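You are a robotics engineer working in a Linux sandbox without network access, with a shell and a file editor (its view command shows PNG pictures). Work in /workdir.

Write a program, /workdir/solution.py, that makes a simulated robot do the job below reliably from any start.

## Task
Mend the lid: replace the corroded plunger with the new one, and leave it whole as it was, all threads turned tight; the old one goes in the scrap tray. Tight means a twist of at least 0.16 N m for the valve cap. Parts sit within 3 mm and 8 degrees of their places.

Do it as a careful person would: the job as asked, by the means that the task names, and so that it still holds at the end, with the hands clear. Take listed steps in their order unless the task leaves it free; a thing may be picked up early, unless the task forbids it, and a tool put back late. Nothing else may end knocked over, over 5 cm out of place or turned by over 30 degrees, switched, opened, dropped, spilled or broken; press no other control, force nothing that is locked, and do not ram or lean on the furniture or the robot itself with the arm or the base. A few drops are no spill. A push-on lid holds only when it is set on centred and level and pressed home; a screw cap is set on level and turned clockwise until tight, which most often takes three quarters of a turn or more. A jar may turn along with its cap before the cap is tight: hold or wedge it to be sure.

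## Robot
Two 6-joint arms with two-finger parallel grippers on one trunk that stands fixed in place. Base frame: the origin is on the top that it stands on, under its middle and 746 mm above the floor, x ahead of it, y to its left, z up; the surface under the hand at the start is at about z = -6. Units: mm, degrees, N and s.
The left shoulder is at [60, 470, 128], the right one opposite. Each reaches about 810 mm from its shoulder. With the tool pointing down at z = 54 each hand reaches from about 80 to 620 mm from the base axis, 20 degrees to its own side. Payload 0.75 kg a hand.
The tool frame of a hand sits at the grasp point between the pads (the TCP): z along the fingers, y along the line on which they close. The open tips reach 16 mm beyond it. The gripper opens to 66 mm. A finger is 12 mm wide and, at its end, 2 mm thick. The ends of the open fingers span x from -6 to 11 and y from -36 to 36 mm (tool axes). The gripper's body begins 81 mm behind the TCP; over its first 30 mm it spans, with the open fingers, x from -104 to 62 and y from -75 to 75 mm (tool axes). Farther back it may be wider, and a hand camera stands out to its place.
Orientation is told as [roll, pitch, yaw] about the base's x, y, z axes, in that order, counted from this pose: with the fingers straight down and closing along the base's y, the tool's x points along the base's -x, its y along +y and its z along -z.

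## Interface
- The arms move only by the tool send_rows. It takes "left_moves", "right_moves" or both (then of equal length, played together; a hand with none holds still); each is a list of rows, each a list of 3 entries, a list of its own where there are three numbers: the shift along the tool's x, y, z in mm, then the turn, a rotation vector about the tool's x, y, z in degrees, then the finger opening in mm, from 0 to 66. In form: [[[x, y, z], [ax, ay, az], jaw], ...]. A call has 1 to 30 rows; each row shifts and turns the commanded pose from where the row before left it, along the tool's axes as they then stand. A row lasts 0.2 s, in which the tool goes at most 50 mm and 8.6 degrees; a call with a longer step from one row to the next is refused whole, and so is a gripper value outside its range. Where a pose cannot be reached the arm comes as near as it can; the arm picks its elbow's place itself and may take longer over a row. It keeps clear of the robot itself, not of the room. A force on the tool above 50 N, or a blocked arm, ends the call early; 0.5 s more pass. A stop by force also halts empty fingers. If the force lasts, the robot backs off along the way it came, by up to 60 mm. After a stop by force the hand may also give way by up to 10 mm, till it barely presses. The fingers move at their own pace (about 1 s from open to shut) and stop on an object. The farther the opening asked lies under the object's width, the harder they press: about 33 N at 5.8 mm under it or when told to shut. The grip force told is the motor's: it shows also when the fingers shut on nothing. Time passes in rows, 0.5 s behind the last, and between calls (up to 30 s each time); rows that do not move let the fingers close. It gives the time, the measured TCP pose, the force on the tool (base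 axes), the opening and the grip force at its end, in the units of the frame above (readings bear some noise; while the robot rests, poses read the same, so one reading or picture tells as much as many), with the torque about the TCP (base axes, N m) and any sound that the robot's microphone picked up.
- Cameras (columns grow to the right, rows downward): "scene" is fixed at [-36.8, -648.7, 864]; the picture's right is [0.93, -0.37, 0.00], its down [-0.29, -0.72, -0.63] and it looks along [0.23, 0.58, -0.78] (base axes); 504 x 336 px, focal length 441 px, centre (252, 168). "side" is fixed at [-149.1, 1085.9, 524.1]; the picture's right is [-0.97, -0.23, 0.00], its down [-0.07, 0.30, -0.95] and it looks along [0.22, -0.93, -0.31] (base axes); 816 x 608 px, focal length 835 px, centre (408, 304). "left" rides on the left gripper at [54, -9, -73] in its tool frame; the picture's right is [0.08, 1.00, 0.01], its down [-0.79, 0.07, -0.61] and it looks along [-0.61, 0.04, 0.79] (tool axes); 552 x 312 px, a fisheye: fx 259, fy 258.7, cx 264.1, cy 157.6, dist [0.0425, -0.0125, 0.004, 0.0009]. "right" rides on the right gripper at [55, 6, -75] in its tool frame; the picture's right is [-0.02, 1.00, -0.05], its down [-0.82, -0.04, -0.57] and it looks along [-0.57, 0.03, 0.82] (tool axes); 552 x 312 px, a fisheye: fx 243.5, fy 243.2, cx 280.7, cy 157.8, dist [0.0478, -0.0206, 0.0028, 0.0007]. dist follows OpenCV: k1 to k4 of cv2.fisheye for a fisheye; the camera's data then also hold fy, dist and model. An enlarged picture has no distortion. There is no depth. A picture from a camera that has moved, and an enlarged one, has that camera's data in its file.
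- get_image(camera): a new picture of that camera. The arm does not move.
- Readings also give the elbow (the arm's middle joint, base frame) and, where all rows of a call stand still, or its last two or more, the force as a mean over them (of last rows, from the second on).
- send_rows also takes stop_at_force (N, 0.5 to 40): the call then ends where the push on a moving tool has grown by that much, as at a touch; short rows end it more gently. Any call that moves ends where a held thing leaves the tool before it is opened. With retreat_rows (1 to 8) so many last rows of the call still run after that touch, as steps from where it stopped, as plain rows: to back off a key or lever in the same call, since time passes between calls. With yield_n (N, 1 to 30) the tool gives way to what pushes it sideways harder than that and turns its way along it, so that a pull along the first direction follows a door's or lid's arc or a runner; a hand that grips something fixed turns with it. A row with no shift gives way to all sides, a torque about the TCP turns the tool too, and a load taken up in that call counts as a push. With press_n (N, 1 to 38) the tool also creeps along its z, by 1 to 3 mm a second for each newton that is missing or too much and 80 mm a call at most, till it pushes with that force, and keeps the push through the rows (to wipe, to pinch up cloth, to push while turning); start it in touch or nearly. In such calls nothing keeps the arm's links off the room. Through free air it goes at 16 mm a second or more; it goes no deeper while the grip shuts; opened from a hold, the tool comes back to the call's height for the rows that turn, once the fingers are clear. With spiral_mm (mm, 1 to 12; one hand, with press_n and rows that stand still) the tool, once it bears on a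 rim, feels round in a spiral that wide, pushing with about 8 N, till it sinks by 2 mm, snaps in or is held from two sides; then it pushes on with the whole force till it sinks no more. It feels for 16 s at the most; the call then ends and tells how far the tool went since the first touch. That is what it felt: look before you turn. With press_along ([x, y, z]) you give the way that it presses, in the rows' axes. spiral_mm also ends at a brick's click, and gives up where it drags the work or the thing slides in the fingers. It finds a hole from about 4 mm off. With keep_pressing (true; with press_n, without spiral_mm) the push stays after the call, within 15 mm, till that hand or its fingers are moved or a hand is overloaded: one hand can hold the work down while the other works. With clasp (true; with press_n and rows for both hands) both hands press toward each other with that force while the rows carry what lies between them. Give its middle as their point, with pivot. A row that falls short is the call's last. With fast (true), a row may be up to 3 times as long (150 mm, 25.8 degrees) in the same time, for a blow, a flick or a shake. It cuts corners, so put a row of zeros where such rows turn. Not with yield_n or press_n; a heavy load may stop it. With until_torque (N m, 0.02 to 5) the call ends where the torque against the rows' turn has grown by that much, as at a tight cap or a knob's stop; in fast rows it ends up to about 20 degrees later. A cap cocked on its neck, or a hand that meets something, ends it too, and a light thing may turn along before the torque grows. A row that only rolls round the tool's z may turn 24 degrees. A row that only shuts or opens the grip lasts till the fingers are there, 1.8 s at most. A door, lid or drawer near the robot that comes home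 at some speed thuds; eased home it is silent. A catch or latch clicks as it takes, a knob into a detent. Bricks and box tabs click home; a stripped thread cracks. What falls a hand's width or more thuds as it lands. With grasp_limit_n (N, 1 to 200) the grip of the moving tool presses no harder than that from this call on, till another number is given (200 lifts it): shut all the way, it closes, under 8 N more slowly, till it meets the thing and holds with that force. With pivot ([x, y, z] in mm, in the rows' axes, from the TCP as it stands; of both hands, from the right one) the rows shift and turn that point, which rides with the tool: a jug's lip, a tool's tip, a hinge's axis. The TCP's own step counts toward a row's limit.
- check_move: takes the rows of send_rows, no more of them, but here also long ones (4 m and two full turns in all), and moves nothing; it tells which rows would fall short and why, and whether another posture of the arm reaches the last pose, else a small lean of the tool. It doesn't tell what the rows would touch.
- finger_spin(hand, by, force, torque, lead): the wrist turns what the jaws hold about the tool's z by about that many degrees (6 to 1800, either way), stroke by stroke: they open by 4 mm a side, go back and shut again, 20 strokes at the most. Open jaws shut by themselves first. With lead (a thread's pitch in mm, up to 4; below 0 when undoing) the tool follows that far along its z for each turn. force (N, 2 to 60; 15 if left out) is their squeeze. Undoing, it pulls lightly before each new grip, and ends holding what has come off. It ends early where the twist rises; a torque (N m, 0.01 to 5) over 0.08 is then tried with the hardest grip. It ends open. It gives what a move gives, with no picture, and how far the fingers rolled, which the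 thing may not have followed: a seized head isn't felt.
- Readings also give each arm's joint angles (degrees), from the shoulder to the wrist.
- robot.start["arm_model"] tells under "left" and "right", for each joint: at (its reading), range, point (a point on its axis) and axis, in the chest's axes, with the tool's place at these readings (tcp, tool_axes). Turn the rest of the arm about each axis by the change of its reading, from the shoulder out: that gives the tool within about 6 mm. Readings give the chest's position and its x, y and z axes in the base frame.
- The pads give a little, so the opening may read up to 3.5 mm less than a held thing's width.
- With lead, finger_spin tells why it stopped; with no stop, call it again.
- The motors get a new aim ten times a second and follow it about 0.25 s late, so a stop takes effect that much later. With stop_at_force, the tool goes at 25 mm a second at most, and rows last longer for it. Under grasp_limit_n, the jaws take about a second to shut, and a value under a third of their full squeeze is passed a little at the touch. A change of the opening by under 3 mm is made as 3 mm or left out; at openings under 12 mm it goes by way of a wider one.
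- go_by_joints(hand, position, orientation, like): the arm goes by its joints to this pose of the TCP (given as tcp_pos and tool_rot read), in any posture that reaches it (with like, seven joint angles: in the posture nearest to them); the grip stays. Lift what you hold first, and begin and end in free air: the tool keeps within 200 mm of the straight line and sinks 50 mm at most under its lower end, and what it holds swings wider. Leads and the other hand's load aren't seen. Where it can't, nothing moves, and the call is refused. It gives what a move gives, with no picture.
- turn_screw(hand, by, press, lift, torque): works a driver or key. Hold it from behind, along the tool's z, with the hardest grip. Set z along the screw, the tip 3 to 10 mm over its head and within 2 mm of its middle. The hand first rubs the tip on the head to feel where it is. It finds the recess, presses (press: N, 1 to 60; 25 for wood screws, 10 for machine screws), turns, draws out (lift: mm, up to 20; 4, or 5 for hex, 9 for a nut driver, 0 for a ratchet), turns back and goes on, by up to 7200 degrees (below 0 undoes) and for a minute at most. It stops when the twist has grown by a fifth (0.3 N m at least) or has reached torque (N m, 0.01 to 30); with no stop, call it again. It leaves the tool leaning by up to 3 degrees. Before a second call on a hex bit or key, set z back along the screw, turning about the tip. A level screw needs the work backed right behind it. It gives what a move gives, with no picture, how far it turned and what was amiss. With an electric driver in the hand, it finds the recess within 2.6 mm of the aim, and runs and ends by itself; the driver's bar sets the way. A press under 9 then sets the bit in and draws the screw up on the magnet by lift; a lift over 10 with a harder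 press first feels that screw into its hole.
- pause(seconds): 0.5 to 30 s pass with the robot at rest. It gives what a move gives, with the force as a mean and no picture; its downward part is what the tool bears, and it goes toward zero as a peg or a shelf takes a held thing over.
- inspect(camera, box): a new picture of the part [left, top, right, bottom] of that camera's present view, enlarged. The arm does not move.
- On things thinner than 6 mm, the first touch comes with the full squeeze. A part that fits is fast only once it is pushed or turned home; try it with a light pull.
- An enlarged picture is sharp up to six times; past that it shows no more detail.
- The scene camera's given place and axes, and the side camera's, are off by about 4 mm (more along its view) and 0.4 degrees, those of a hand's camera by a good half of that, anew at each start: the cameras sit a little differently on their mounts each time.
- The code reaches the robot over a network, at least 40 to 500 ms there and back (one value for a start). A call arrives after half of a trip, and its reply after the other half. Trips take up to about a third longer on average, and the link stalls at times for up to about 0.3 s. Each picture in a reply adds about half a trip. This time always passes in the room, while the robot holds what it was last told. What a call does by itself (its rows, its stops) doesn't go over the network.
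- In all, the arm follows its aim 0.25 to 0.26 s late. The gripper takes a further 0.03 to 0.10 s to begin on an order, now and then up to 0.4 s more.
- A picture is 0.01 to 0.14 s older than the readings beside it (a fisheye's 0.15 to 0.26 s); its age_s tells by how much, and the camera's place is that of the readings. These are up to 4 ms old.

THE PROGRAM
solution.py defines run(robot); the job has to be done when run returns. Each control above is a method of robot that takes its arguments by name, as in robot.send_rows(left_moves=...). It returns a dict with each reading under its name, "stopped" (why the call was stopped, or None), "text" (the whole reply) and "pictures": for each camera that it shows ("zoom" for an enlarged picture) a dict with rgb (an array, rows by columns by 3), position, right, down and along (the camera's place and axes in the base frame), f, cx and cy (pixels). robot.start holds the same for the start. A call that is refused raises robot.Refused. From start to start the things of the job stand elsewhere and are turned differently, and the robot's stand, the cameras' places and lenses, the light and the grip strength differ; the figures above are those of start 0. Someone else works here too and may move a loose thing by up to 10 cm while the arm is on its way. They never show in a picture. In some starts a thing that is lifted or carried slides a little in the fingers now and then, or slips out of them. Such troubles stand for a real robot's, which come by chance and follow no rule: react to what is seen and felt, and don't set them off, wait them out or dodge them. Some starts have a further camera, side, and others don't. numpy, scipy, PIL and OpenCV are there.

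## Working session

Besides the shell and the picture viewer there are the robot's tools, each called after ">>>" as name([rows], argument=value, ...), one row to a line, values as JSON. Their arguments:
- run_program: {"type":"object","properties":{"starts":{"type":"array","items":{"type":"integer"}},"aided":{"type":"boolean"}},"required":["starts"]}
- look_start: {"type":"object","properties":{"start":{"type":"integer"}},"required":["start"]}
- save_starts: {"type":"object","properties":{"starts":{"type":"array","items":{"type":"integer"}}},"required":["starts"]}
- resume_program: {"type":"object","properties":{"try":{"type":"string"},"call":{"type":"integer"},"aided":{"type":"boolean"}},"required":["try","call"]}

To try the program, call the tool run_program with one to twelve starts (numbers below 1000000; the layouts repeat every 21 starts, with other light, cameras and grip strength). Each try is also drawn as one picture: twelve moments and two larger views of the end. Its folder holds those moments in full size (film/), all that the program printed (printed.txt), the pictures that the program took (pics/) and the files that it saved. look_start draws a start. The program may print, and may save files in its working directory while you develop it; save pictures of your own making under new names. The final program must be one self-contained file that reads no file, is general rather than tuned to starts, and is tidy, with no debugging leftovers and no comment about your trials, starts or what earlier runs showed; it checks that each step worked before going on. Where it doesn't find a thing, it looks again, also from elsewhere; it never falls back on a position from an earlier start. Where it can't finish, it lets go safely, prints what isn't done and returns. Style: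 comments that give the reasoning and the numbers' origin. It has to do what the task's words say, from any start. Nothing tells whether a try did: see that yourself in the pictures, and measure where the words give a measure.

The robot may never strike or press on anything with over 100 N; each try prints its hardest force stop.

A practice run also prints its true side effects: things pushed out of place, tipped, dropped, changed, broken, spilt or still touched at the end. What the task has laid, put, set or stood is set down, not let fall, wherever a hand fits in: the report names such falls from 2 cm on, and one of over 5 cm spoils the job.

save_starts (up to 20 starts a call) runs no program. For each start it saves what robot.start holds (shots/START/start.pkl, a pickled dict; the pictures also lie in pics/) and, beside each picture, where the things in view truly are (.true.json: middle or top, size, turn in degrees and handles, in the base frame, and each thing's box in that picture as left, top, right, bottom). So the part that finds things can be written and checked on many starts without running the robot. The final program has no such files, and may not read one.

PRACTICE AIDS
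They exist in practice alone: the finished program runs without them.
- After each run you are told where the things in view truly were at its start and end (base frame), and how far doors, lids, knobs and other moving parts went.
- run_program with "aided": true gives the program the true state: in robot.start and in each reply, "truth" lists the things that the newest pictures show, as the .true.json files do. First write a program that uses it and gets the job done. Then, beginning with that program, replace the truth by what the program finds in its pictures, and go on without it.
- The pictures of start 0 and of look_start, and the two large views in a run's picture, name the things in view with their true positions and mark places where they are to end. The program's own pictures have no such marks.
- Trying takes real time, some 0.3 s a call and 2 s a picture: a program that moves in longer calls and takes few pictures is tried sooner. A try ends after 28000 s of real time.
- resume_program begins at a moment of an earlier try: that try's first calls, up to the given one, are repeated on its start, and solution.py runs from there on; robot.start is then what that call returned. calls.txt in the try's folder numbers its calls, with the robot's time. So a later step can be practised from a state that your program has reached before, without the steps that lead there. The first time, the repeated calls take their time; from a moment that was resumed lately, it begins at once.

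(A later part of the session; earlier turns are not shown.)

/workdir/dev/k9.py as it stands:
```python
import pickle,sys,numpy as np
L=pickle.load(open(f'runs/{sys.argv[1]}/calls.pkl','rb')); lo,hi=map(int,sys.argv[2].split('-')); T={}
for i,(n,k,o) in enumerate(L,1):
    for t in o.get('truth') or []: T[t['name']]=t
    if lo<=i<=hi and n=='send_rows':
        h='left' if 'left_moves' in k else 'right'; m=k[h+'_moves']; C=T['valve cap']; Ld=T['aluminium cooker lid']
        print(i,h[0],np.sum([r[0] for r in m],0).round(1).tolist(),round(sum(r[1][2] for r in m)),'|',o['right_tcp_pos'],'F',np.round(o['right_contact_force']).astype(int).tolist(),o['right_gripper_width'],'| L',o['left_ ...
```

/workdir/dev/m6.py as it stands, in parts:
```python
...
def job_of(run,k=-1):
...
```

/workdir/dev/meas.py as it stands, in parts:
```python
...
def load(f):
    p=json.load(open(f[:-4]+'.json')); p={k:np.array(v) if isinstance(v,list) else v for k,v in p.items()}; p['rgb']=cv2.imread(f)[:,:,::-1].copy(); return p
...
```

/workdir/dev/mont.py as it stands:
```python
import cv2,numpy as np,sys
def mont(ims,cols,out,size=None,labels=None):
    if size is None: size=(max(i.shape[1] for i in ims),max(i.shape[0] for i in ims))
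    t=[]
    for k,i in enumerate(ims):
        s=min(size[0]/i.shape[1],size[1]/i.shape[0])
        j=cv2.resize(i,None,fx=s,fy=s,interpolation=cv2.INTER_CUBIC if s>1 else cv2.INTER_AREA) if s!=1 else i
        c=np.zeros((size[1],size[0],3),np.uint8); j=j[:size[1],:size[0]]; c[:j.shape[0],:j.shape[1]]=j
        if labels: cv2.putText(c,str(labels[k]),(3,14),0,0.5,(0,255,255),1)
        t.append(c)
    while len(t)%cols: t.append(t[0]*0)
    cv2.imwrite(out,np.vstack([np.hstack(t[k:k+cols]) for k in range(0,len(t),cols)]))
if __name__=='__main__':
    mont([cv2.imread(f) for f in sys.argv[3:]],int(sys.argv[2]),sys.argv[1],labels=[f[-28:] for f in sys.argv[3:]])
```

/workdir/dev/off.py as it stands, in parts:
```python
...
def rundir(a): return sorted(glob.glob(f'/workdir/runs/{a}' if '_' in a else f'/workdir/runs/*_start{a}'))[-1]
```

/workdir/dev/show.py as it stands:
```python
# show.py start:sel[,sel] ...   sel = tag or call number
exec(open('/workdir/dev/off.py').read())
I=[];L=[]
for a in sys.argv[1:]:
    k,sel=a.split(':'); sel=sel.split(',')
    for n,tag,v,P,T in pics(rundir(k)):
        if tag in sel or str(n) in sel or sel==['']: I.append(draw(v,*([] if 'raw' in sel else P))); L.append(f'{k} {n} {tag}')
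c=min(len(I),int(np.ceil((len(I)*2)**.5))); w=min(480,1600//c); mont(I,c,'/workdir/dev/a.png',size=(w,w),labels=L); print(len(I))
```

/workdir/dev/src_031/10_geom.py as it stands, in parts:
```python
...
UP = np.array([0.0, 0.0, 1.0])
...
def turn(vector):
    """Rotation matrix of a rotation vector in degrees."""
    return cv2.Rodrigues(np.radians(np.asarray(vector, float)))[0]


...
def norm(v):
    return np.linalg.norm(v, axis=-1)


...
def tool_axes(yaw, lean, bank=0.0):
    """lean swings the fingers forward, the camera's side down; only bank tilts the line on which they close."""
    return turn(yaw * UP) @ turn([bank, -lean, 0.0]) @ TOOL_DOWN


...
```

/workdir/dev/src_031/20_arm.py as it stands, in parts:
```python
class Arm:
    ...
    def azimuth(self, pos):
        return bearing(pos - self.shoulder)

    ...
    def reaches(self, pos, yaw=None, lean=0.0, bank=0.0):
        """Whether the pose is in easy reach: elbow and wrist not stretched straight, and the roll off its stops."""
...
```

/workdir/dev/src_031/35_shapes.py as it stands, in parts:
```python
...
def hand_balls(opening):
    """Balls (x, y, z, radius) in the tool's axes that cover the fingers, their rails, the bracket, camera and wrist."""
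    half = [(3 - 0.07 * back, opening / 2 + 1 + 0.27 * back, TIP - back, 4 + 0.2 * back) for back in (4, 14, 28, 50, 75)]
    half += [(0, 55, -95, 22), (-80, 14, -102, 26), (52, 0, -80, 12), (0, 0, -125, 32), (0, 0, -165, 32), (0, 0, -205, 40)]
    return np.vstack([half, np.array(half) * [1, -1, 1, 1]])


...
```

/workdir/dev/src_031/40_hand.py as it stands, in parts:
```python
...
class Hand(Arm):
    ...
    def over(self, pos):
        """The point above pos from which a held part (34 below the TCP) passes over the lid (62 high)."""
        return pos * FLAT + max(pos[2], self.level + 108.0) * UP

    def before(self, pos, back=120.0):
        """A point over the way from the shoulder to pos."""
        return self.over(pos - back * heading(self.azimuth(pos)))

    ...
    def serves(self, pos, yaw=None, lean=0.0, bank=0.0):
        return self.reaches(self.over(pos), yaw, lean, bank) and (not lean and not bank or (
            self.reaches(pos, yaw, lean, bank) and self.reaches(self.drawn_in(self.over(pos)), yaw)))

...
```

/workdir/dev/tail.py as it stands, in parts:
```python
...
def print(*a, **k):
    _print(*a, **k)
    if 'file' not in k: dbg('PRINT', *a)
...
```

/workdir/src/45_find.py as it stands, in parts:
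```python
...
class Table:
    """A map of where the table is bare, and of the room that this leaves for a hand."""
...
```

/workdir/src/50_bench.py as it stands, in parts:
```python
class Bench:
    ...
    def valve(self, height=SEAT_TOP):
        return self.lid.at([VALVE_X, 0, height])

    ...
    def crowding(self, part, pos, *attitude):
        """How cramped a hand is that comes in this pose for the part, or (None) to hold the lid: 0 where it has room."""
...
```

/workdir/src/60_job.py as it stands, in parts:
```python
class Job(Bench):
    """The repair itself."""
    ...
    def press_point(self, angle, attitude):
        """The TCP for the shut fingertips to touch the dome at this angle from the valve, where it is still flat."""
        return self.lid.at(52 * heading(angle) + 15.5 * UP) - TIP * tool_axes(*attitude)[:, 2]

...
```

>>> run_program(starts=[29,30,33,38,42,43,50,51,54,72], aided=true)

```text
start 29: the program ran to its end; ended at 776 s after 492 calls; force stops 0; side effects: none; picture: runs/033_start29/film.png
truly, at the start (base frame, mm): aluminium cooker lid middle [257.0, -102.0, 15.0], turned -96.0 degrees; vent weight middle [261.0, -65.0, 31.0], turned -96.0 degrees; new plunger middle [9.0, -142.0, 9.0], turned -121.0 degrees; valve cap middle [253.0, -139.0, 39.0], turned 103.0 degrees; scrap top [185.0, -261.0, -1.0], turned -84.0 degrees; scrap tray middle [185.0, -261.0, 6.0], turned -84.0 degrees; lidless cooker pot middle [514.0, -391.0, 68.0], turned -102.0 degrees
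truly, at the end (base frame, mm): aluminium cooker lid middle [255.0, -104.0, 15.0], turned -102.0 degrees; vent weight middle [262.0, -68.0, 31.0], turned -102.0 degrees; new plunger middle [247.0, -141.0, 36.0], turned -131.0 degrees; valve cap middle [247.0, -140.0, 38.0], turned -145.0 degrees; corroded plunger middle [185.0, -257.0, 13.0], turned -97.0 degrees; scrap top [185.0, -261.0, -1.0], turned -84.0 degrees; scrap tray middle [185.0, -261.0, 6.0], turned -84.0 degrees; lidless cooker pot middle [514.0, -391.0, 68.0], turned -102.0 degrees
Done: the new plunger is in, the valve cap is tight, and the corroded plunger is in the scrap tray.

start 30: the program ran to its end; ended at 927 s after 632 calls; force stops 0; side effects: none; picture: runs/033_start30/film.png
truly, at the start (base frame, mm): aluminium cooker lid middle [132.0, 182.0, 18.0], turned -69.0 degrees; vent weight middle [118.0, 218.0, 34.0], turned -69.0 degrees; new plunger middle [14.0, 322.0, 11.0], turned 72.0 degrees; valve cap middle [146.0, 146.0, 41.0], turned -69.0 degrees; scrap top [217.0, 10.0, 0.0], turned -81.0 degrees; lidless cooker pot middle [494.0, -342.0, 76.0], turned -125.0 degrees; lid leaflet middle [387.0, 245.0, 137.0], turned -76.0 degrees
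truly, at the end (base frame, mm): aluminium cooker lid middle [130.0, 181.0, 18.0], turned -72.0 degrees; vent weight middle [119.0, 218.0, 34.0], turned -72.0 degrees; new plunger middle [142.0, 145.0, 39.0], turned -150.0 degrees; valve cap middle [142.0, 144.0, 41.0], turned 0.0 degrees; corroded plunger middle [223.0, 8.0, 14.0], turned -18.0 degrees; scrap top [219.0, 7.0, 0.0], turned -81.0 degrees; lid leaflet middle [387.0, 245.0, 137.0], turned -76.0 degrees; lidless cooker pot middle [494.0, -342.0, 76.0], turned -125.0 degrees
Trying again: the valve cap does not come off
Done: the new plunger is in, the valve cap is tight, and the corroded plunger is in the scrap tray.

start 33: the program ran to its end; ended at 888 s after 571 calls; force stops 0; side effects: none; picture: runs/033_start33/film.png
truly, at the start (base frame, mm): aluminium cooker lid middle [125.0, -152.0, 16.0], turned -85.0 degrees; vent weight middle [122.0, -117.0, 31.0], turned -85.0 degrees; new plunger middle [108.0, 214.0, 12.0], turned -92.0 degrees; valve cap middle [128.0, -188.0, 37.0], turned -85.0 degrees; scrap top [179.0, -324.0, 0.0], turned -94.0 degrees; scrap tray middle [179.0, -324.0, 7.0], turned -94.0 degrees; lidless cooker pot middle [506.0, -524.0, 77.0], turned -69.0 degrees
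truly, at the end (base frame, mm): aluminium cooker lid middle [127.0, -156.0, 16.0], turned -84.0 degrees; vent weight middle [123.0, -121.0, 31.0], turned -84.0 degrees; new plunger middle [130.0, -190.0, 35.0], turned -15.0 degrees; valve cap middle [130.0, -191.0, 37.0], turned 112.0 degrees; corroded plunger middle [184.0, -321.0, 14.0], turned -138.0 degrees; scrap top [179.0, -324.0, 0.0], turned -94.0 degrees; scrap tray middle [179.0, -324.0, 7.0], turned -94.0 degrees; lidless cooker pot middle [506.0, -524.0, 77.0], turned -69.0 degrees
Done: the new plunger is in, the valve cap is tight, and the corroded plunger is in the scrap tray.

start 38: the program ran to its end; ended at 914 s after 651 calls; force stops 0; side effects: none; picture: runs/033_start38/film.png
truly, at the start (base frame, mm): aluminium cooker lid middle [209.0, 17.0, 10.0], turned -38.0 degrees; vent weight middle [181.0, 38.0, 25.0], turned -38.0 degrees; new plunger middle [30.0, 105.0, 4.0], turned -35.0 degrees; valve cap middle [236.0, -5.0, 31.0], turned -38.0 degrees; scrap top [169.0, -190.0, -5.0], turned -73.0 degrees; lid leaflet middle [435.0, 173.0, 124.0], turned -74.0 degrees; scrap tray middle [169.0, -190.0, 3.0], turned -73.0 degrees; lidless cooker pot middle [525.0, -375.0, 73.0], turned -1.0 degrees
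truly, at the end (base frame, mm): aluminium cooker lid middle [207.0, 16.0, 10.0], turned -42.0 degrees; vent weight middle [181.0, 40.0, 25.0], turned -42.0 degrees; new plunger middle [232.0, -7.0, 29.0], turned -19.0 degrees; valve cap middle [233.0, -7.0, 31.0], turned 102.0 degrees; corroded plunger middle [175.0, -190.0, 8.0], turned -39.0 degrees; scrap top [169.0, -190.0, -5.0], turned -73.0 degrees; scrap tray middle [169.0, -190.0, 3.0], turned -73.0 degrees; lidless cooker pot middle [525.0, -375.0, 73.0], turned -1.0 degrees; lid leaflet middle [435.0, 173.0, 124.0], turned -74.0 degrees
Done: the new plunger is in, the valve cap is tight, and the corroded plunger is in the scrap tray.

start 42: the program ran to its end; ended at 167 s after 73 calls; force stops 0; side effects: none; picture: runs/033_start42/film.png
truly, at the start (base frame, mm): aluminium cooker lid middle [164.0, -56.0, 12.0], turned -86.0 degrees; vent weight middle [162.0, -23.0, 27.0], turned -86.0 degrees; new plunger middle [41.0, 125.0, 6.0], turned -52.0 degrees; valve cap middle [167.0, -90.0, 33.0], turned -86.0 degrees; scrap top [50.0, -191.0, -2.0], turned -105.0 degrees; lidless cooker pot middle [359.0, -479.0, 77.0], turned -134.0 degrees; lid leaflet middle [440.0, 33.0, 118.0], turned -95.0 degrees; scrap tray middle [50.0, -191.0, 5.0], turned -105.0 degrees
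truly, at the end (base frame, mm): aluminium cooker lid middle [164.0, -56.0, 12.0], turned -86.0 degrees; vent weight middle [162.0, -23.0, 27.0], turned -86.0 degrees; new plunger middle [41.0, 125.0, 6.0], turned -52.0 degrees; valve cap middle [167.0, -90.0, 33.0], turned -86.0 degrees; corroded plunger middle [167.0, -90.0, 31.0], turned -86.0 degrees; scrap top [50.0, -191.0, -2.0], turned -105.0 degrees; lidless cooker pot middle [359.0, -479.0, 77.0], turned -134.0 degrees; scrap tray middle [50.0, -191.0, 5.0], turned -105.0 degrees
Trying again: there is no room for both hands at the lid
Trying again: there is no room for both hands at the lid
Trying again: there is no room for both hands at the lid
Trying again: there is no room for both hands at the lid
Trying again: there is no room for both hands at the lid
Trying again: there is no room for both hands at the lid
Trying again: there is no room for both hands at the lid
Not done: there is no room for both hands at the lid.
the valve cap is on the valve; the corroded plunger is on the valve; the new plunger is on the table; the cap has not been tightened.

start 43: the program ran to its end; ended at 1255 s after 748 calls; force stops 0; side effects: none; picture: runs/033_start43/film.png
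truly, at the start (base frame, mm): aluminium cooker lid middle [200.0, 57.0, 10.0], turned -121.0 degrees; vent weight middle [217.0, 86.0, 24.0], turned -121.0 degrees; new plunger middle [126.0, -93.0, 4.0], turned -31.0 degrees; valve cap middle [182.0, 28.0, 30.0], turned -121.0 degrees; scrap top [58.0, -186.0, -5.0], turned -109.0 degrees; lid leaflet middle [415.0, 24.0, 129.0], turned -99.0 degrees; scrap tray middle [58.0, -186.0, 3.0], turned -109.0 degrees; lidless cooker pot middle [346.0, -471.0, 71.0], turned -99.0 degrees
truly, at the end (base frame, mm): aluminium cooker lid middle [199.0, 52.0, 10.0], turned -122.0 degrees; vent weight middle [217.0, 80.0, 24.0], turned -122.0 degrees; new plunger middle [182.0, 22.0, 28.0], turned -140.0 degrees; valve cap middle [181.0, 23.0, 30.0], turned 32.0 degrees; corroded plunger middle [61.0, -186.0, 8.0], turned -119.0 degrees; scrap top [58.0, -185.0, -5.0], turned -109.0 degrees; lidless cooker pot middle [346.0, -471.0, 71.0], turned -99.0 degrees; scrap tray middle [58.0, -185.0, 3.0], turned -109.0 degrees
Trying again: stopped in row 6 (right hand): the held thing left the tool; the commanded pose is now the measured one
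Done: the new plunger is in, the valve cap is tight, and the corroded plunger is in the scrap tray.

start 50: the program ran to its end; ended at 858 s after 538 calls; force stops 0; side effects: none; picture: runs/033_start50/film.png
truly, at the start (base frame, mm): aluminium cooker lid middle [257.0, -102.0, 15.0], turned -96.0 degrees; vent weight middle [261.0, -66.0, 31.0], turned -96.0 degrees; new plunger middle [8.0, -142.0, 9.0], turned -121.0 degrees; valve cap middle [253.0, -139.0, 39.0], turned 103.0 degrees; scrap top [185.0, -261.0, -1.0], turned -84.0 degrees; lidless cooker pot middle [513.0, -392.0, 68.0], turned -102.0 degrees; scrap tray middle [185.0, -261.0, 6.0], turned -84.0 degrees
truly, at the end (base frame, mm): aluminium cooker lid middle [254.0, -122.0, 15.0], turned -99.0 degrees; vent weight middle [260.0, -86.0, 31.0], turned -99.0 degrees; new plunger middle [249.0, -159.0, 36.0], turned -124.0 degrees; valve cap middle [248.0, -159.0, 38.0], turned 50.0 degrees; corroded plunger middle [193.0, -261.0, 13.0], turned -97.0 degrees; scrap top [185.0, -261.0, -1.0], turned -84.0 degrees; scrap tray middle [185.0, -261.0, 6.0], turned -84.0 degrees; lidless cooker pot middle [513.0, -392.0, 68.0], turned -102.0 degrees
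Done: the new plunger is in, the valve cap is tight, and the corroded plunger is in the scrap tray.

start 51: the program ran to its end; ended at 892 s after 535 calls; force stops 0; side effects: none; picture: runs/033_start51/film.png
truly, at the start (base frame, mm): aluminium cooker lid middle [132.0, 182.0, 18.0], turned -69.0 degrees; vent weight middle [118.0, 218.0, 34.0], turned -69.0 degrees; new plunger middle [14.0, 322.0, 11.0], turned 72.0 degrees; valve cap middle [146.0, 146.0, 41.0], turned -69.0 degrees; scrap top [217.0, 10.0, 0.0], turned -81.0 degrees; lidless cooker pot middle [494.0, -342.0, 76.0], turned -125.0 degrees; lid leaflet middle [387.0, 245.0, 137.0], turned -76.0 degrees; scrap tray middle [217.0, 10.0, 7.0], turned -81.0 degrees
truly, at the end (base frame, mm): aluminium cooker lid middle [126.0, 182.0, 18.0], turned -73.0 degrees; vent weight middle [114.0, 220.0, 34.0], turned -73.0 degrees; new plunger middle [136.0, 145.0, 39.0], turned 119.0 degrees; valve cap middle [137.0, 145.0, 41.0], turned 162.0 degrees; corroded plunger middle [217.0, 5.0, 14.0], turned -23.0 degrees; scrap top [217.0, 10.0, 0.0], turned -81.0 degrees; lid leaflet middle [387.0, 245.0, 137.0], turned -76.0 degrees; lidless cooker pot middle [494.0, -342.0, 76.0], turned -125.0 degrees
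Done: the new plunger is in, the valve cap is tight, and the corroded plunger is in the scrap tray.

start 54: the program ran to its end; ended at 1091 s after 704 calls; force stops 0; side effects: none; picture: runs/033_start54/film.png
truly, at the start (base frame, mm): aluminium cooker lid middle [125.0, -152.0, 16.0], turned -85.0 degrees; vent weight middle [122.0, -117.0, 31.0], turned -85.0 degrees; new plunger middle [108.0, 214.0, 12.0], turned -92.0 degrees; valve cap middle [128.0, -188.0, 37.0], turned -85.0 degrees; scrap top [179.0, -324.0, 0.0], turned -94.0 degrees; scrap tray middle [179.0, -324.0, 7.0], turned -94.0 degrees; lidless cooker pot middle [506.0, -524.0, 77.0], turned -69.0 degrees; lid leaflet middle [483.0, -40.0, 134.0], turned -87.0 degrees
truly, at the end (base frame, mm): aluminium cooker lid middle [125.0, -155.0, 16.0], turned -82.0 degrees; vent weight middle [120.0, -120.0, 31.0], turned -82.0 degrees; new plunger middle [130.0, -190.0, 35.0], turned 8.0 degrees; valve cap middle [130.0, -190.0, 37.0], turned 80.0 degrees; corroded plunger middle [184.0, -332.0, 14.0], turned -60.0 degrees; scrap top [179.0, -324.0, 0.0], turned -94.0 degrees; scrap tray middle [179.0, -324.0, 7.0], turned -94.0 degrees; lidless cooker pot middle [506.0, -524.0, 77.0], turned -69.0 degrees
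Trying again: stopped in row 5 (right hand): the held thing left the tool; the commanded pose is now the measured one
Done: the new plunger is in, the valve cap is tight, and the corroded plunger is in the scrap tray.

start 72: the program ran to its end; ended at 485 s after 255 calls; force stops 0; side effects: none; picture: runs/033_start72/film.png
truly, at the start (base frame, mm): aluminium cooker lid middle [132.0, 182.0, 18.0], turned -69.0 degrees; vent weight middle [118.0, 218.0, 34.0], turned -69.0 degrees; new plunger middle [14.0, 322.0, 11.0], turned 72.0 degrees; valve cap middle [146.0, 146.0, 41.0], turned -69.0 degrees; scrap top [217.0, 10.0, 0.0], turned -81.0 degrees; scrap tray middle [217.0, 10.0, 7.0], turned -81.0 degrees; lid leaflet middle [387.0, 245.0, 137.0], turned -76.0 degrees; lidless cooker pot middle [494.0, -342.0, 76.0], turned -125.0 degrees
truly, at the end (base frame, mm): aluminium cooker lid middle [99.0, 136.0, 18.0], turned -66.0 degrees; vent weight middle [83.0, 171.0, 34.0], turned -62.0 degrees; new plunger middle [14.0, 322.0, 11.0], turned 72.0 degrees; valve cap middle [115.0, 101.0, 46.0], turned -31.0 degrees; corroded plunger middle [115.0, 101.0, 39.0], turned -69.0 degrees; scrap top [217.0, 10.0, 0.0], turned -81.0 degrees; lid leaflet middle [387.0, 245.0, 137.0], turned -76.0 degrees; lidless cooker pot middle [494.0, -342.0, 76.0], turned -125.0 degrees
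Trying again: the lid is not where it was
Trying again: stopped in row 8 (right hand): the held thing left the tool; the commanded pose is now the measured one
Trying again: the lid is not where it was
Not done: the right arm does not reach [117. 102.  85.].
the valve cap is on the valve; the corroded plunger is on the valve; the new plunger is on the table; the cap has not been tightened.
```

```bash
cd /workdir; cat > dev/maps.py <<'E'
exec(open('/workdir/dev/off.py').read())
I=[];Ls=[];tb=Table(); C=3.
def px(p): c=(p-tb.points[0,0])[:2]/3; return (int(c[1]),int(c[0]))
def mapim(bare,tall,T):
    im=np.stack([bare*120+(tall<0)*0,bare*120,bare*120+(tall<0)*120],-1).astype(np.uint8)
    for L in T.values():
        if 'centre' not in L: continue
        c=np.array(L['centre'],float); s=np.array(L['size'])/2; R=turn(L['yaw']*UP)
        q=[c+R@(s*[a,b_,0]) for a,b_ in((1,1),(1,-1),(-1,-1),(-1,1))]
        cv2.polylines(im,[np.array([px(p) for p in q])],True,(255,255,0),1)
    return im[::-1,::-1].copy()
if __name__=='__main__':
  for a in sys.argv[1:]:
    d=rundir(a); I.append(mapim(*pickle.load(open(d+'/maps.pkl','rb'))[0])); Ls.append(a)
    I.append(cv2.imread(glob.glob(d+'/film/11*')[0])); Ls.append('')
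  mont(I,2,'/workdir/dev/a.png',size=(700,440),labels=Ls)
E
python dev/maps.py 033_start42 033_start72; cut -c1-200 runs/033_start72/dbg.txt | grep -v -E ' (break|==) ' | sed -n '8,200p'
```

```text
40 52s lid_from 0.89 0.71 [159.5 176.2  -3.3] 1.06 
44 58s lid_from 0.89 0.75 [147.7 179.6  -5.2] 1.06 
45 58s eye [ 2.1  1.4 -4.1] 0.93 
45 58s trued right [ 3.2  0.  -4.2] 160.39 [135.1 182.8  -9.2] 
48 76s slide [-53. -53.  -0.] 
51 81s lid 0.62 0.78 valve [144.5 148.2  39.3] yaw -67.2 rise -0.7 
51 81s round [ 4.  -4.2 28.3] 
57 90s grip 28.1 29.22 [-0.3  0.3 34.3] [-0. -0. -1.] 
61 100s lid 0.69 0.84 valve [98.1 98.9 38.7] yaw -71.8 rise -0.7   T: L[88,132,18] y-73 t0 C[99,95,41] y-73 t0 O[100,95,39] y-75 t0
61 100s hold right (np.float64(-150.0), np.float64(150.0)) 225 (np.float64(-195.47172711033778), -28.0, 28.0) 
66 112s lid 0.76 0.77 valve [104.9 103.3  35.5] yaw -71.7 rise -0.7 
76 127s holding [-1.9  1.3  3.4] [1.3 0.9 5.5]   T: C[100,95,41] y-73 t0
83 139s PRINT Trying again: the lid is not where it was 
103 178s lid_from 0.91 0.66 [ 91.5 133.5  -7.4] 1.07 
106 184s lid 0.89 0.22 valve [102.   96.8  34.4] yaw -73.6 rise 0.0   T: L[89,132,18] y-73 t0
106 184s lid 0.89 0.72 valve [102.2  96.5  33.6] yaw -73.5 rise 1.4 
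106 184s hold right (np.float64(-150.0), np.float64(150.0)) 225 (np.float64(-194.6928032204704), -28.0, 28.0) 
115 208s lid 0.8 0.79 valve [105.2 103.   35.9] yaw -71.7 rise -0.7 
126 224s holding [-1.1 -0.5  3.5] [-2.7  0.   8. ] 
133 236s lid 0.44 0.63 valve [101.8  96.1  34.7] yaw -73.8 rise 0.0 
133 236s round [-0.5  0.1 23.6] 
141 247s press 10.0 [-1.4  0.  17.4] [ 0.2 -0.3  0.2] 
142 248s grip 28.9 29.42 [-0.  -0.4 30.6] [ 0.  0. -1.] 
144 256s stroke 300.0 -0.12 28.7   T: L[89,131,18] y-74 t0 C[99,93,42] y-132 t0 O[100,93,39] y-76 t0
147 261s lid 0.59 0.67 valve [100.9  94.9  35.1] yaw -74.4 rise 0.0 
147 261s round [ 0.6 -0.1 -1.7] 
148 264s press 10.0 [-0.5 -0.2 14.9] [ 0.3 -0.3  1.1] 
149 265s grip 28.1 29.41 [-0.  -0.1 32.5] [ 0.  0. -1.] 
151 273s stroke 600.0 -0.08 28.1   T: L[89,130,18] y-75 t0 C[99,93,44] y165 t0 O[99,93,39] y-76 t0
154 278s lid 0.53 0.69 valve [100.6  93.9  34.9] yaw -75.0 rise 1.4 
154 278s round [-0.2 -0.8 -1.7] 
155 280s press 10.0 [-0.6 -0.8 15.2] [ 0.6 -0.9  1.2] 
156 282s grip 29.1 29.44 [ 0.1 -0.3 32.6] [ 0. -0. -1.] 
158 290s stroke 900.0 -0.1 29.1   T: C[99,92,45] y102 t0
161 295s lid 0.55 0.7 valve [100.7  93.5  34.7] yaw -75.2 rise 2.8   T: C[99,92,45] y103 t0
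161 295s round [-0.7 -1.  -1.2] 
162 297s press 5.0 [-1.5  2.  13.3] [ 1.  -1.3  1.1] 
163 299s grip 29.2 29.41 [-1.8 -0.3 32. ] [ 0.  0. -1.] 
165 306s stroke 1200.0 -0.09 29.2   T: C[99,92,46] y42 t1 O[100,92,39] y-76 t0
168 312s lid 0.56 0.65 valve [101.3  93.4  34.9] yaw -74.7 rise 3.5   T: C[99,92,46] y43 t0
168 312s round [-0.7 -1.1 -0.2] 
169 315s press 5.0 [-0.8 -0.4 10.8] [ 0.8 -1.7  1.2] 
170 316s grip 28.1 29.41 [-1.5 -0.5 33.7] [ 0. -0. -1.] 
172 324s stroke 1500.0 -0.08 28.1   T: C[100,92,47] y-18 t2 O[100,93,39] y-76 t0
178 333s lid 0.59 0.7 valve [101.8  93.7  34. ] yaw -74.9 rise 3.5   T: L[90,130,18] y-75 t0 C[100,92,46] y-16 t0 O[100,92,39] y-76 t0
178 333s round [ 0.3 -0.8  5.5] 
186 344s press 5.0 [-0.8 -0.9  9.8] [ 1.3 -1.1  0.4] 
187 346s grip 29.1 29.45 [ 0.  -0.1 33.6] [ 0. -0. -1.] 
189 350s !! stopped in row 8 (right hand): the held thing left the tool; the commanded pose is now the measured one 
189 350s PRINT Trying again: stopped in row 8 (right hand): the held thing left the tool; the commanded pose is now the measured one 
204 384s hold right (np.float64(-50.0), np.float64(150.0)) 225 (np.float64(-234.56114892168304), -28.0, -28.0) 
209 400s lid 0.79 0.54 valve [118.8 111.3  36.8] yaw -63.1 rise 2.8   T: L[99,137,18] y-67 t0 C[114,102,46] y-32 t0 O[115,102,39] y-69 t0
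221 417s holding [-0.6 -0.3  3.5] [-0.5  3.3 15.7]   T: C[115,101,46] y-31 t0
228 429s lid 0.64 0.67 valve [116.2 102.1  34.1] yaw -66.6 rise 4.2   T: L[99,136,18] y-66 t0 O[115,101,39] y-69 t0
230 432s PRINT Trying again: the lid is not where it was 
250 473s lid_from 0.27 0.1 [-64.8 355.9 -27.2] 1.07 
251 473s lid_from 0.91 0.63 [102.1 137.5  -7.9] 1.07 
251 473s PRINT Not done: the right arm does not reach [117. 102.  85.]. 
255 485s PRINT the valve cap is on the valve; the corroded plunger is on the valve; the new plunger is on the table; the cap has not been tightened. 
255 485s END 44 pics, cpu 34 
```

View /workdir/dev/a.png

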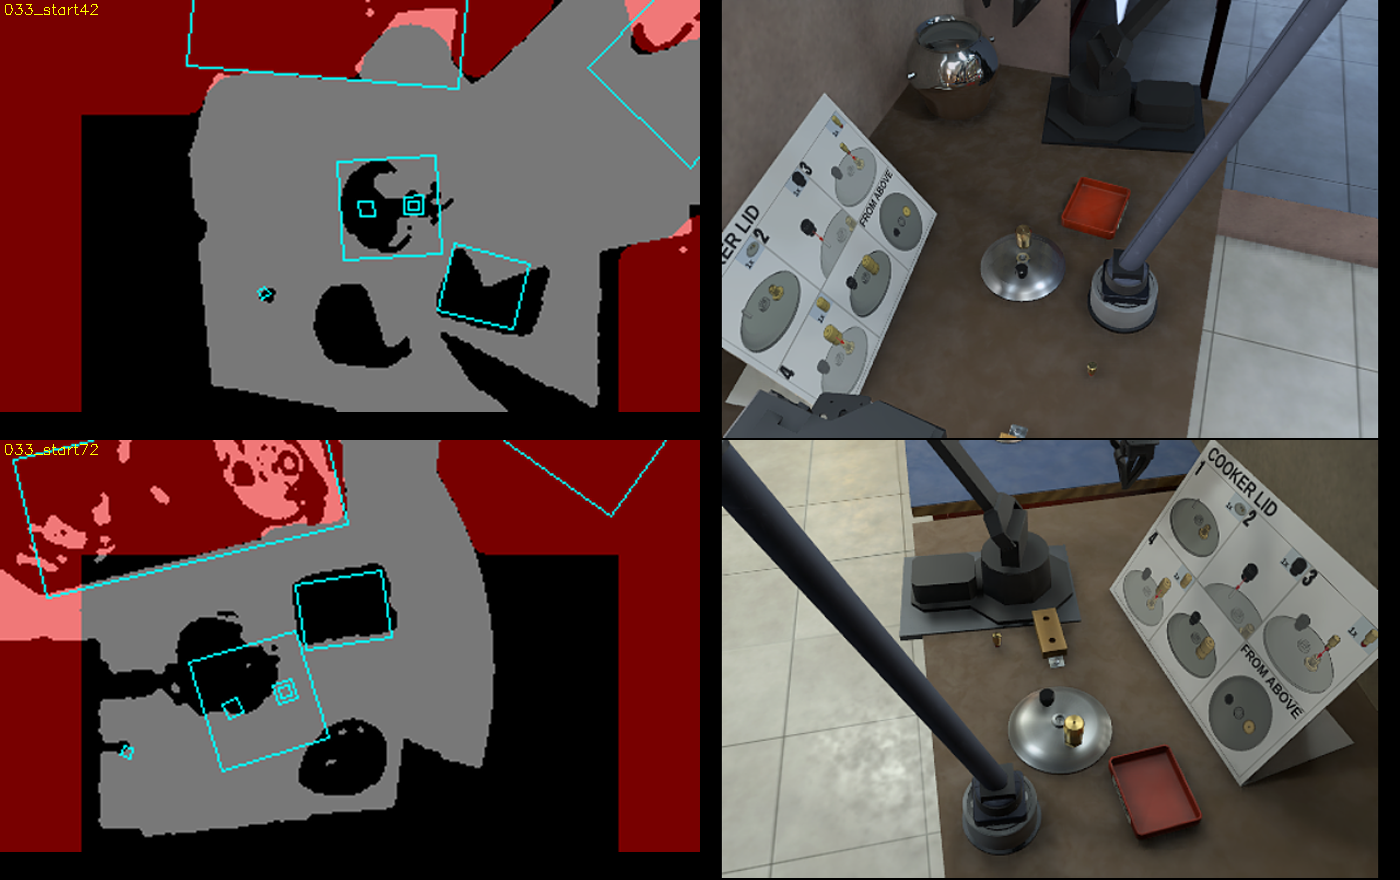

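```bash
cd /workdir && python dev/k9.py 033_start72 171-176;  python dev/k9.py 033_start72 187-209; for s in 43 54; do grep -B7 -A3 'PRINT Trying' runs/033_start$s/dbg.txt | cut -c1-170; echo; done; grep -E ' (stroke|lift|hold|slide|PRINT) ' runs/033_start30/dbg.txt | cut -c1-170
```

```text
171 r [0.0, 0.0, 0.0] -15 | [101.0, 94.7, 57.3] F [-1, 7, 1] 28.1 | L [37.3, 173.0, 24.7] [-2, 0, 10] | C [100, 93, 46] lid -75 0
172 r [0.0, 0.0, 0.0] -285 | [102.3, 94.5, 57.6] F [-1, -6, 1] 28.1 | L [37.4, 173.0, 24.7] [-2, 1, 10] | C [100, 92, 47] lid -75 0
173 r [-1.6, -0.2, -8.7] 0 | [102.3, 93.7, 63.1] F [-1, -12, -5] 28.1 | L [37.5, 173.0, 24.7] [-2, -2, 11] | C [100, 91, 52] lid -75 0
175 r [0.9, 2.7, 8.3] 0 | [102.6, 94.0, 62.8] F [0, -3, 0] 28.1 | L [37.5, 173.0, 24.7] [0, -1, 9] | C [100, 92, 52] lid -75 0
176 r [0.0, 0.0, 0.0] 0 | [103.2, 94.9, 62.3] F [0, 10, 2] 46.1 | L [37.5, 173.0, 24.7] [-2, -1, 10] | C [100, 92, 46] lid -75 0
187 r [0.0, 0.0, 0.0] 0 | [102.0, 93.6, 55.8] F [-1, 5, -1] 29.1 | L [37.6, 173.0, 24.7] [-1, 0, 10] | C [100, 92, 46] lid -75 0
188 r [0.0, 0.0, 0.0] -15 | [101.6, 94.1, 55.6] F [-1, 2, 1] 28.1 | L [37.6, 173.0, 24.7] [-1, -1, 9] | C [100, 92, 46] lid -75 0
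189 r [0.0, 0.0, 0.0] -285 | [95.9, 91.0, 55.3] F [-2, -14, -2] 0.0 | L [39.0, 174.4, 23.3] [1, 0, -2] | C [114, 102, 46] lid -67 0
190 r [0.0, 0.0, 0.0] 0 | [96.2, 91.3, 55.3] F [0, -3, 0] 18.0 | L [39.0, 174.5, 23.2] [1, 0, -1] | C [114, 102, 46] lid -67 0
191 r [-1.3, 0.3, -50.1] 93 | [96.5, 91.9, 108.0] F [0, -19, -4] 18.0 | L [39.1, 174.6, 23.2] [0, 0, -1] | C [114, 102, 46] lid -67 0
192 r [-118.6, -53.9, -18.3] -1 | [117.7, -34.6, 117.4] F [1, 12, 0] 18.0 | L [39.1, 174.6, 23.2] [0, 1, -1] | C [114, 102, 46] lid -67 0
193 r [26.9, -20.5, 10.4] 0 | [87.8, -28.3, 110.4] F [0, -10, -2] 18.0 | L [39.1, 174.7, 23.2] [1, 1, -1] | C [114, 102, 46] lid -67 0
194 r [1.0, -0.7, 1.7] 0 | [87.7, -28.3, 108.9] F [0, -10, -2] 18.0 | L [39.1, 174.7, 23.2] [1, 0, -1] | C [114, 102, 46] lid -67 0
195 r [-1.4, -2.3, -1.9] 0 | [86.2, -28.6, 108.9] F [1, -2, 0] 18.0 | L [39.1, 174.7, 23.2] [1, 1, -1] | C [114, 102, 46] lid -67 0
196 r [-30.1, 24.6, -2.4] 0 | [119.1, -36.6, 109.4] F [1, 11, 0] 18.0 | L [39.1, 174.7, 23.2] [0, 0, -1] | C [114, 102, 46] lid -67 0
197 r [-241.6, -306.8, -126.7] -48 | [235.9, -420.5, 243.4] F [-4, 1, -6] 18.0 | L [39.1, 174.7, 23.2] [0, 0, 0] | C [114, 102, 46] lid -67 0
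198 r [2.1, 6.8, -0.3] -1 | [235.9, -416.2, 243.5] F [1, -2, 0] 18.0 | L [39.1, 174.7, 23.2] [0, 1, -1] | C [114, 102, 46] lid -67 0
199 l [38.8, 46.1, -68.5] -3 | [236.0, -415.9, 243.5] F [2, -2, -2] 18.0 | L [41.3, 175.5, 107.8] [-1, 1, -5] | C [114, 102, 46] lid -67 0
200 l [-2.7, -2.2, 6.9] 2 | [236.0, -415.9, 243.5] F [2, -2, -1] 18.0 | L [38.9, 172.5, 104.7] [-1, 8, -2] | C [114, 102, 46] lid -67 0
201 l [-3.3, -4.3, -2.7] 1 | [236.0, -415.9, 243.5] F [1, -2, -2] 18.0 | L [38.8, 172.5, 107.2] [1, -8, 1] | C [114, 102, 46] lid -67 0
202 l [184.4, 39.8, -134.5] -170 | [236.0, -415.9, 243.5] F [1, -2, -2] 18.0 | L [216.3, 391.1, 229.0] [-4, 2, -6] | C [114, 102, 46] lid -67 0
203 l [-16.0, 33.6, -17.5] -25 | [236.0, -415.9, 243.5] F [2, -2, -1] 18.0 | L [240.7, 420.9, 245.7] [-5, 1, -6] | C [114, 102, 46] lid -67 0
204 l [3.0, -3.1, -5.4] 1 | [236.0, -415.9, 243.5] F [1, -1, -1] 18.0 | L [239.3, 418.9, 249.7] [0, 2, -6] | C [114, 102, 46] lid -67 0
205 l [-98.4, -108.2, 103.4] 164 | [236.0, -415.9, 243.5] F [2, -2, -2] 18.0 | L [103.3, 249.1, 155.3] [-1, 6, -3] | C [114, 102, 46] lid -67 0
206 l [-45.4, 99.2, 54.1] 70 | [236.0, -415.9, 243.5] F [2, -3, -1] 18.0 | L [28.4, 159.6, 104.9] [1, 8, 0] | C [114, 102, 46] lid -67 0
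207 l [-0.8, -5.2, 3.1] 0 | [236.0, -415.9, 243.5] F [1, -2, -1] 18.0 | L [31.0, 158.1, 108.4] [0, -2, 3] | C [114, 102, 46] lid -67 0
208 l [-15.6, 12.9, 33.0] 0 | [236.0, -415.9, 243.5] F [1, -2, -1] 18.0 | L [33.2, 159.3, 70.3] [-2, -1, 4] | C [114, 102, 46] lid -67 0
162 294s press 5.0 [-1.   2.3 12.1] [-0.5  2.  -0.4] 
163 296s grip 24.8 25.65 [-0.6 -0.5 28.7] [-0. -0. -1.] 
164 298s break -0.07 [ 1.5 -1.2 -0.1] 
165 300s stroke 1440.0 -0.09 24.8   T: L[203,50,10] y-118 t0 C[187,20,34] y-129 t1
167 302s lift [-0.4  0.2  5.6] [-0.4  0.2 -0.3]   T: C[186,20,40] y-129 t1
169 306s load [-0.6  0.  28.7] -> [-0.5  0.1 28.4] [-0.4 -0.1] 0.94 [0.3 0.3 0.3 0.3 0.5 0.9 0.5 0.4 0.3 0.2 0.1] 
171 311s !! stopped in row 6 (right hand): the held thing left the tool; the commanded pose is now the measured one 
171 311s PRINT Trying again: stopped in row 6 (right hand): the held thing left the tool; the commanded pose is now the measured one 
173 314s == valve cap not found -> on the table 
181 334s lid 0.91 0.72 valve [187.2  22.9  28.2] yaw -118.1 rise 0.0   T: C[138,-64,4] y-159 t88 O[186,20,28] y-119 t0 N[85,-87,-2] y-121 t90
181 334s lid 0.91 0.46 valve [187.4  22.9  28.5] yaw -117.8 rise 7.7 

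141 231s press 5.0 [-0.6  1.  11.9] [-1.6 -1.6  1.1] 
142 232s grip 26.5 27.05 [-1.  -0.2 28.5] [-0. -0. -1.] 
143 234s break -0.18 [-0.1  0.5  3.4] 
144 237s stroke 1260.0 -0.07 26.5   T: L[123,-155,16] y-84 t0 C[127,-191,42] y100 t4
146 239s lift [0.7 1.6 9.7] [0.1 0.7 0.5]   T: C[127,-190,52] y100 t2
148 242s load [-1.   0.  28.5] -> [-1.2 -0.2 29.3] [-1.3  0.1] 0.94 [0.3 0.3 0.3 0.4 0.6 0.9 0.5 0.4 0.3 0.3 0.2] 
150 247s !! stopped in row 5 (right hand): the held thing left the tool; the commanded pose is now the measured one 
150 247s PRINT Trying again: stopped in row 5 (right hand): the held thing left the tool; the commanded pose is now the measured one 
152 249s == valve cap not found -> on the table 
161 268s lid 0.89 0.77 valve [ 128.6 -186.6   34.5] yaw -83.3 rise 0.0   T: C[78,-230,13] y-56 t180
161 268s lid 0.89 0.43 valve [ 128.5 -186.6   34.4] yaw -83.3 rise 6.3 

47 69s slide [-37.5 -65.   -0. ] 
61 91s hold right (np.float64(-150.0), np.float64(150.0)) 225 (np.float64(-194.09609665332755), -28.0, 28.0) 
94 143s stroke 300.0 -0.12 28.3   T: L[99,116,18] y-69 t0 C[113,80,42] y-129 t0 O[113,80,39] y-69 t0
101 158s stroke 600.0 -0.13 28.6   T: C[113,80,44] y170 t0
108 174s stroke 900.0 -0.1 29.4   T: C[113,80,45] y109 t0
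115 189s stroke 1200.0 -0.14 28.6   T: L[99,117,18] y-69 t0 C[112,81,47] y49 t1
122 205s stroke 1500.0 -0.08 28.6   T: C[113,80,47] y-12 t0 O[113,81,39] y-69 t0
124 206s lift [-0.2 -0.4  2.5] [0.5 1.9 0.3]   T: L[99,116,18] y-69 t0 C[113,80,49] y-11 t0 O[112,80,39] y-69 t0
132 223s stroke 1800.0 -0.09 29.4   T: L[98,115,18] y-71 t0 C[111,78,46] y-73 t0 O[111,78,39] y-71 t0
134 225s lift [-0.2 -1.2  0. ] [-1.3 -0.8 -0.1]   T: C[111,78,46] y-72 t0
136 228s PRINT Trying again: the valve cap does not come off 
152 262s hold right (np.float64(-150.0), np.float64(150.0)) 225 (np.float64(-193.2911243212198), -28.0, 28.0) 
186 317s stroke 300.0 -0.14 28.6   T: L[98,112,18] y-71 t0 C[111,75,46] y-132 t1
193 333s stroke 600.0 -0.09 28.6   T: C[111,76,46] y168 t1
200 348s stroke 900.0 -0.13 29.4   T: C[111,76,46] y108 t1
207 364s stroke 1200.0 -0.07 28.9   T: C[111,76,46] y48 t1
214 379s stroke 1500.0 -0.13 28.6   T: C[111,76,46] y-12 t1
216 381s lift [0.4 0.2 1.7] [-0.4 -0.8 -0.4]   T: C[111,76,48] y-12 t1
224 398s stroke 1800.0 -0.11 29.4   T: C[111,75,46] y-74 t1 O[111,75,39] y-71 t0
226 399s lift [ 0.7 -0.1  4.8] [-0.1 -0.6 -0.2]   T: C[112,75,51] y-73 t1
278 480s lift [2.3 2.  6.9] [1.5 2.9 0.6]   T: L[100,115,18] y-70 t0 O[113,79,45] y-71 t0
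418 648s hold right (np.float64(-150.0), np.float64(150.0)) 225 (np.float64(-193.95260798503452), -28.0, 28.0) 
604 886s slide [28.3 72.3  0. ] 
629 920s PRINT Done: the new plunger is in, the valve cap is tight, and the corroded plunger is in the scrap tray. 
```

```bash
cd /workdir && cat > dev/m7.py <<'E'
__name__='x'
exec(open('/workdir/dev/m6.py').read())
j,T=job_of('033_start42'); self=j
cap, rolls = self.valve(self.cap.home + self.cap.height), np.arange(-150.0, 151.0, 10.0)
shut, opened = hand_balls(0.0), hand_balls(self.cap.opening)
for turner,holder in (j.hands,j.hands[::-1]):
  print(turner.hand,turner.serves(cap))
  balls = np.array([opened[:, :3] @ tool_axes(turner.azimuth(cap) - roll, 0.0).T for roll in rolls])
  swept = np.array([stop + balls for stop in (cap, turner.over(cap), turner.before(cap, 50.0))])
  for angle,tilt in product((100,120,135,225,240,260),Job.TILTS):
    B=[]
    for roll in rolls:
        attitude = (holder.azimuth(self.lid.pos) - roll, *tilt)
        pos, axes = self.press_point(angle, attitude), tool_axes(*attitude)
        if axes[1,2]*holder.sign<0: continue
        cramp = self.crowding(None, pos, *attitude)
        gaps = (norm(swept[..., None, :] - pos - shut[:, :3] @ axes.T) - shut[:, 3]).min(3) - opened[:, 3]
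        g=gaps.min((0, 2))
        if (g>20).sum()>4 and cramp<40: B.append((round(cramp),int((g>20).sum()),int(roll),holder.serves(pos,*attitude),holder.reaches(pos,*attitude)))
    if B: print(angle,tilt,' '.join('c%d n%d r%d %d%d |'%b for b in B))
E
python dev/m7.py | cut -c1-250
```

```text
left True
right True
100 (-28.0, -28.0) c0 n7 r-120 00 | c2 n10 r-110 11 | c26 n13 r-100 11 |
100 (0.0, 45.0) c0 n5 r100 00 | c0 n7 r110 00 | c0 n7 r120 00 | c0 n8 r130 00 | c34 n8 r140 00 |
100 (0.0, -45.0) c0 n6 r-80 00 | c3 n8 r-70 00 | c26 n7 r-60 11 |
120 (-28.0, 28.0) c8 n6 r140 00 | c0 n12 r150 00 |
120 (-28.0, -28.0) c2 n7 r-140 00 | c0 n10 r-130 00 | c0 n14 r-120 00 | c0 n21 r-110 11 | c8 n21 r-100 11 |
120 (0.0, 45.0) c1 n7 r80 00 | c0 n10 r90 00 | c0 n13 r100 00 | c8 n14 r110 00 | c0 n14 r120 00 | c0 n15 r130 00 | c13 n16 r140 00 |
120 (0.0, -45.0) c0 n7 r-100 00 | c0 n12 r-90 00 | c0 n13 r-80 00 | c6 n14 r-70 00 | c9 n14 r-60 11 | c26 n15 r-50 11 |
135 (-28.0, 28.0) c25 n5 r120 00 | c17 n8 r130 00 | c8 n14 r140 00 | c0 n23 r150 00 |
135 (-28.0, -28.0) c12 n7 r-150 00 | c4 n14 r-140 00 | c0 n19 r-130 00 | c0 n22 r-120 00 | c0 n22 r-110 11 | c1 n23 r-100 11 | c14 n24 r-90 11 |
135 (0.0, 45.0) c17 n10 r70 00 | c3 n11 r80 00 | c8 n15 r90 00 | c0 n16 r100 00 | c0 n19 r110 00 | c0 n21 r120 00 | c0 n20 r130 00 | c2 n19 r140 00 |
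135 (0.0, -45.0) c18 n8 r-120 00 | c9 n12 r-110 00 | c2 n12 r-100 00 | c2 n15 r-90 00 | c0 n16 r-80 00 | c0 n19 r-70 00 | c2 n21 r-60 11 | c14 n20 r-50 11 | c25 n19 r-40 11 |
225 (-28.0, 28.0) c8 n22 r140 00 | c1 n16 r150 00 |
225 (-28.0, -28.0) c12 n23 r-140 00 | c5 n16 r-130 00 | c13 n12 r-120 00 | c22 n7 r-110 00 |
225 (0.0, 45.0) c21 n17 r100 00 | c0 n14 r110 00 | c6 n12 r120 00 | c14 n7 r130 00 | c22 n5 r140 00 |
225 (0.0, -45.0) c24 n19 r-100 00 | c2 n16 r-90 00 | c3 n17 r-80 00 | c0 n14 r-70 00 | c8 n10 r-60 11 | c16 n5 r-50 11 |
240 (-28.0, 28.0) c1 n9 r150 00 |
240 (-28.0, -28.0) c6 n9 r-130 00 | c13 n5 r-120 00 |
240 (0.0, 45.0) c6 n7 r110 00 | c4 n6 r120 00 |
240 (0.0, -45.0) c20 n14 r-90 00 | c1 n11 r-80 00 | c0 n5 r-70 00 |
```

```bash
cd /workdir && head -14 runs/033_start42/dbg.txt | cut -c1-200; python dev/show.py 033_start72:83,133,147,174,228,230 033_start30:124,134 
```

```text
13 17s lid_from 0.84 0.69 [166.7 -97.3 -58.5] 1.0 
14 17s tray [  49.9 -192.1   -6. ] 
24 17s find new plunger 0.51 [ 37.8 123.9  -6. ] [0.67] 
28 32s lid_from 0.83 0.56 [176.8 -58.   -0.1] 0.94 
32 38s lid_from 0.87 0.62 [168.5 -57.9  -2.3] 0.94 
33 38s eye [ 2.8 -1.7 -4.6] 0.92 
33 38s trued left [ 2.9  0.8 -1.4] 140.56 [163.9 -59.7  -6.5]   T: L[164,-56,12] y-86 t0 C[167,-90,33] y-86 t0 O[167,-90,31] y-86 t0 N[41,125,6] y-52 t0 T[50,-191,5] y-105 t0
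33 38s == valve cap on the valve -> on the table 
40 52s lid_from 0.96 0.23 [-54.9 100.7 -47.1] 0.94 
44 58s lid_from 0.77 0.0 [156.2 -49.   -5.3] 0.94 
45 58s lid_from 0.51 0.25 [-67.6   4.4  -7. ] 0.94 
46 58s lid_from 0.16 0.15 [413.7  47.4 -11.4] 0.94 
51 69s lid_from 0.84 0.73 [159.8 -57.6  -4.8] 0.94 
55 76s lid_from 0.92 0.88 [160.8 -50.6  -2.6] 0.94 
11
```

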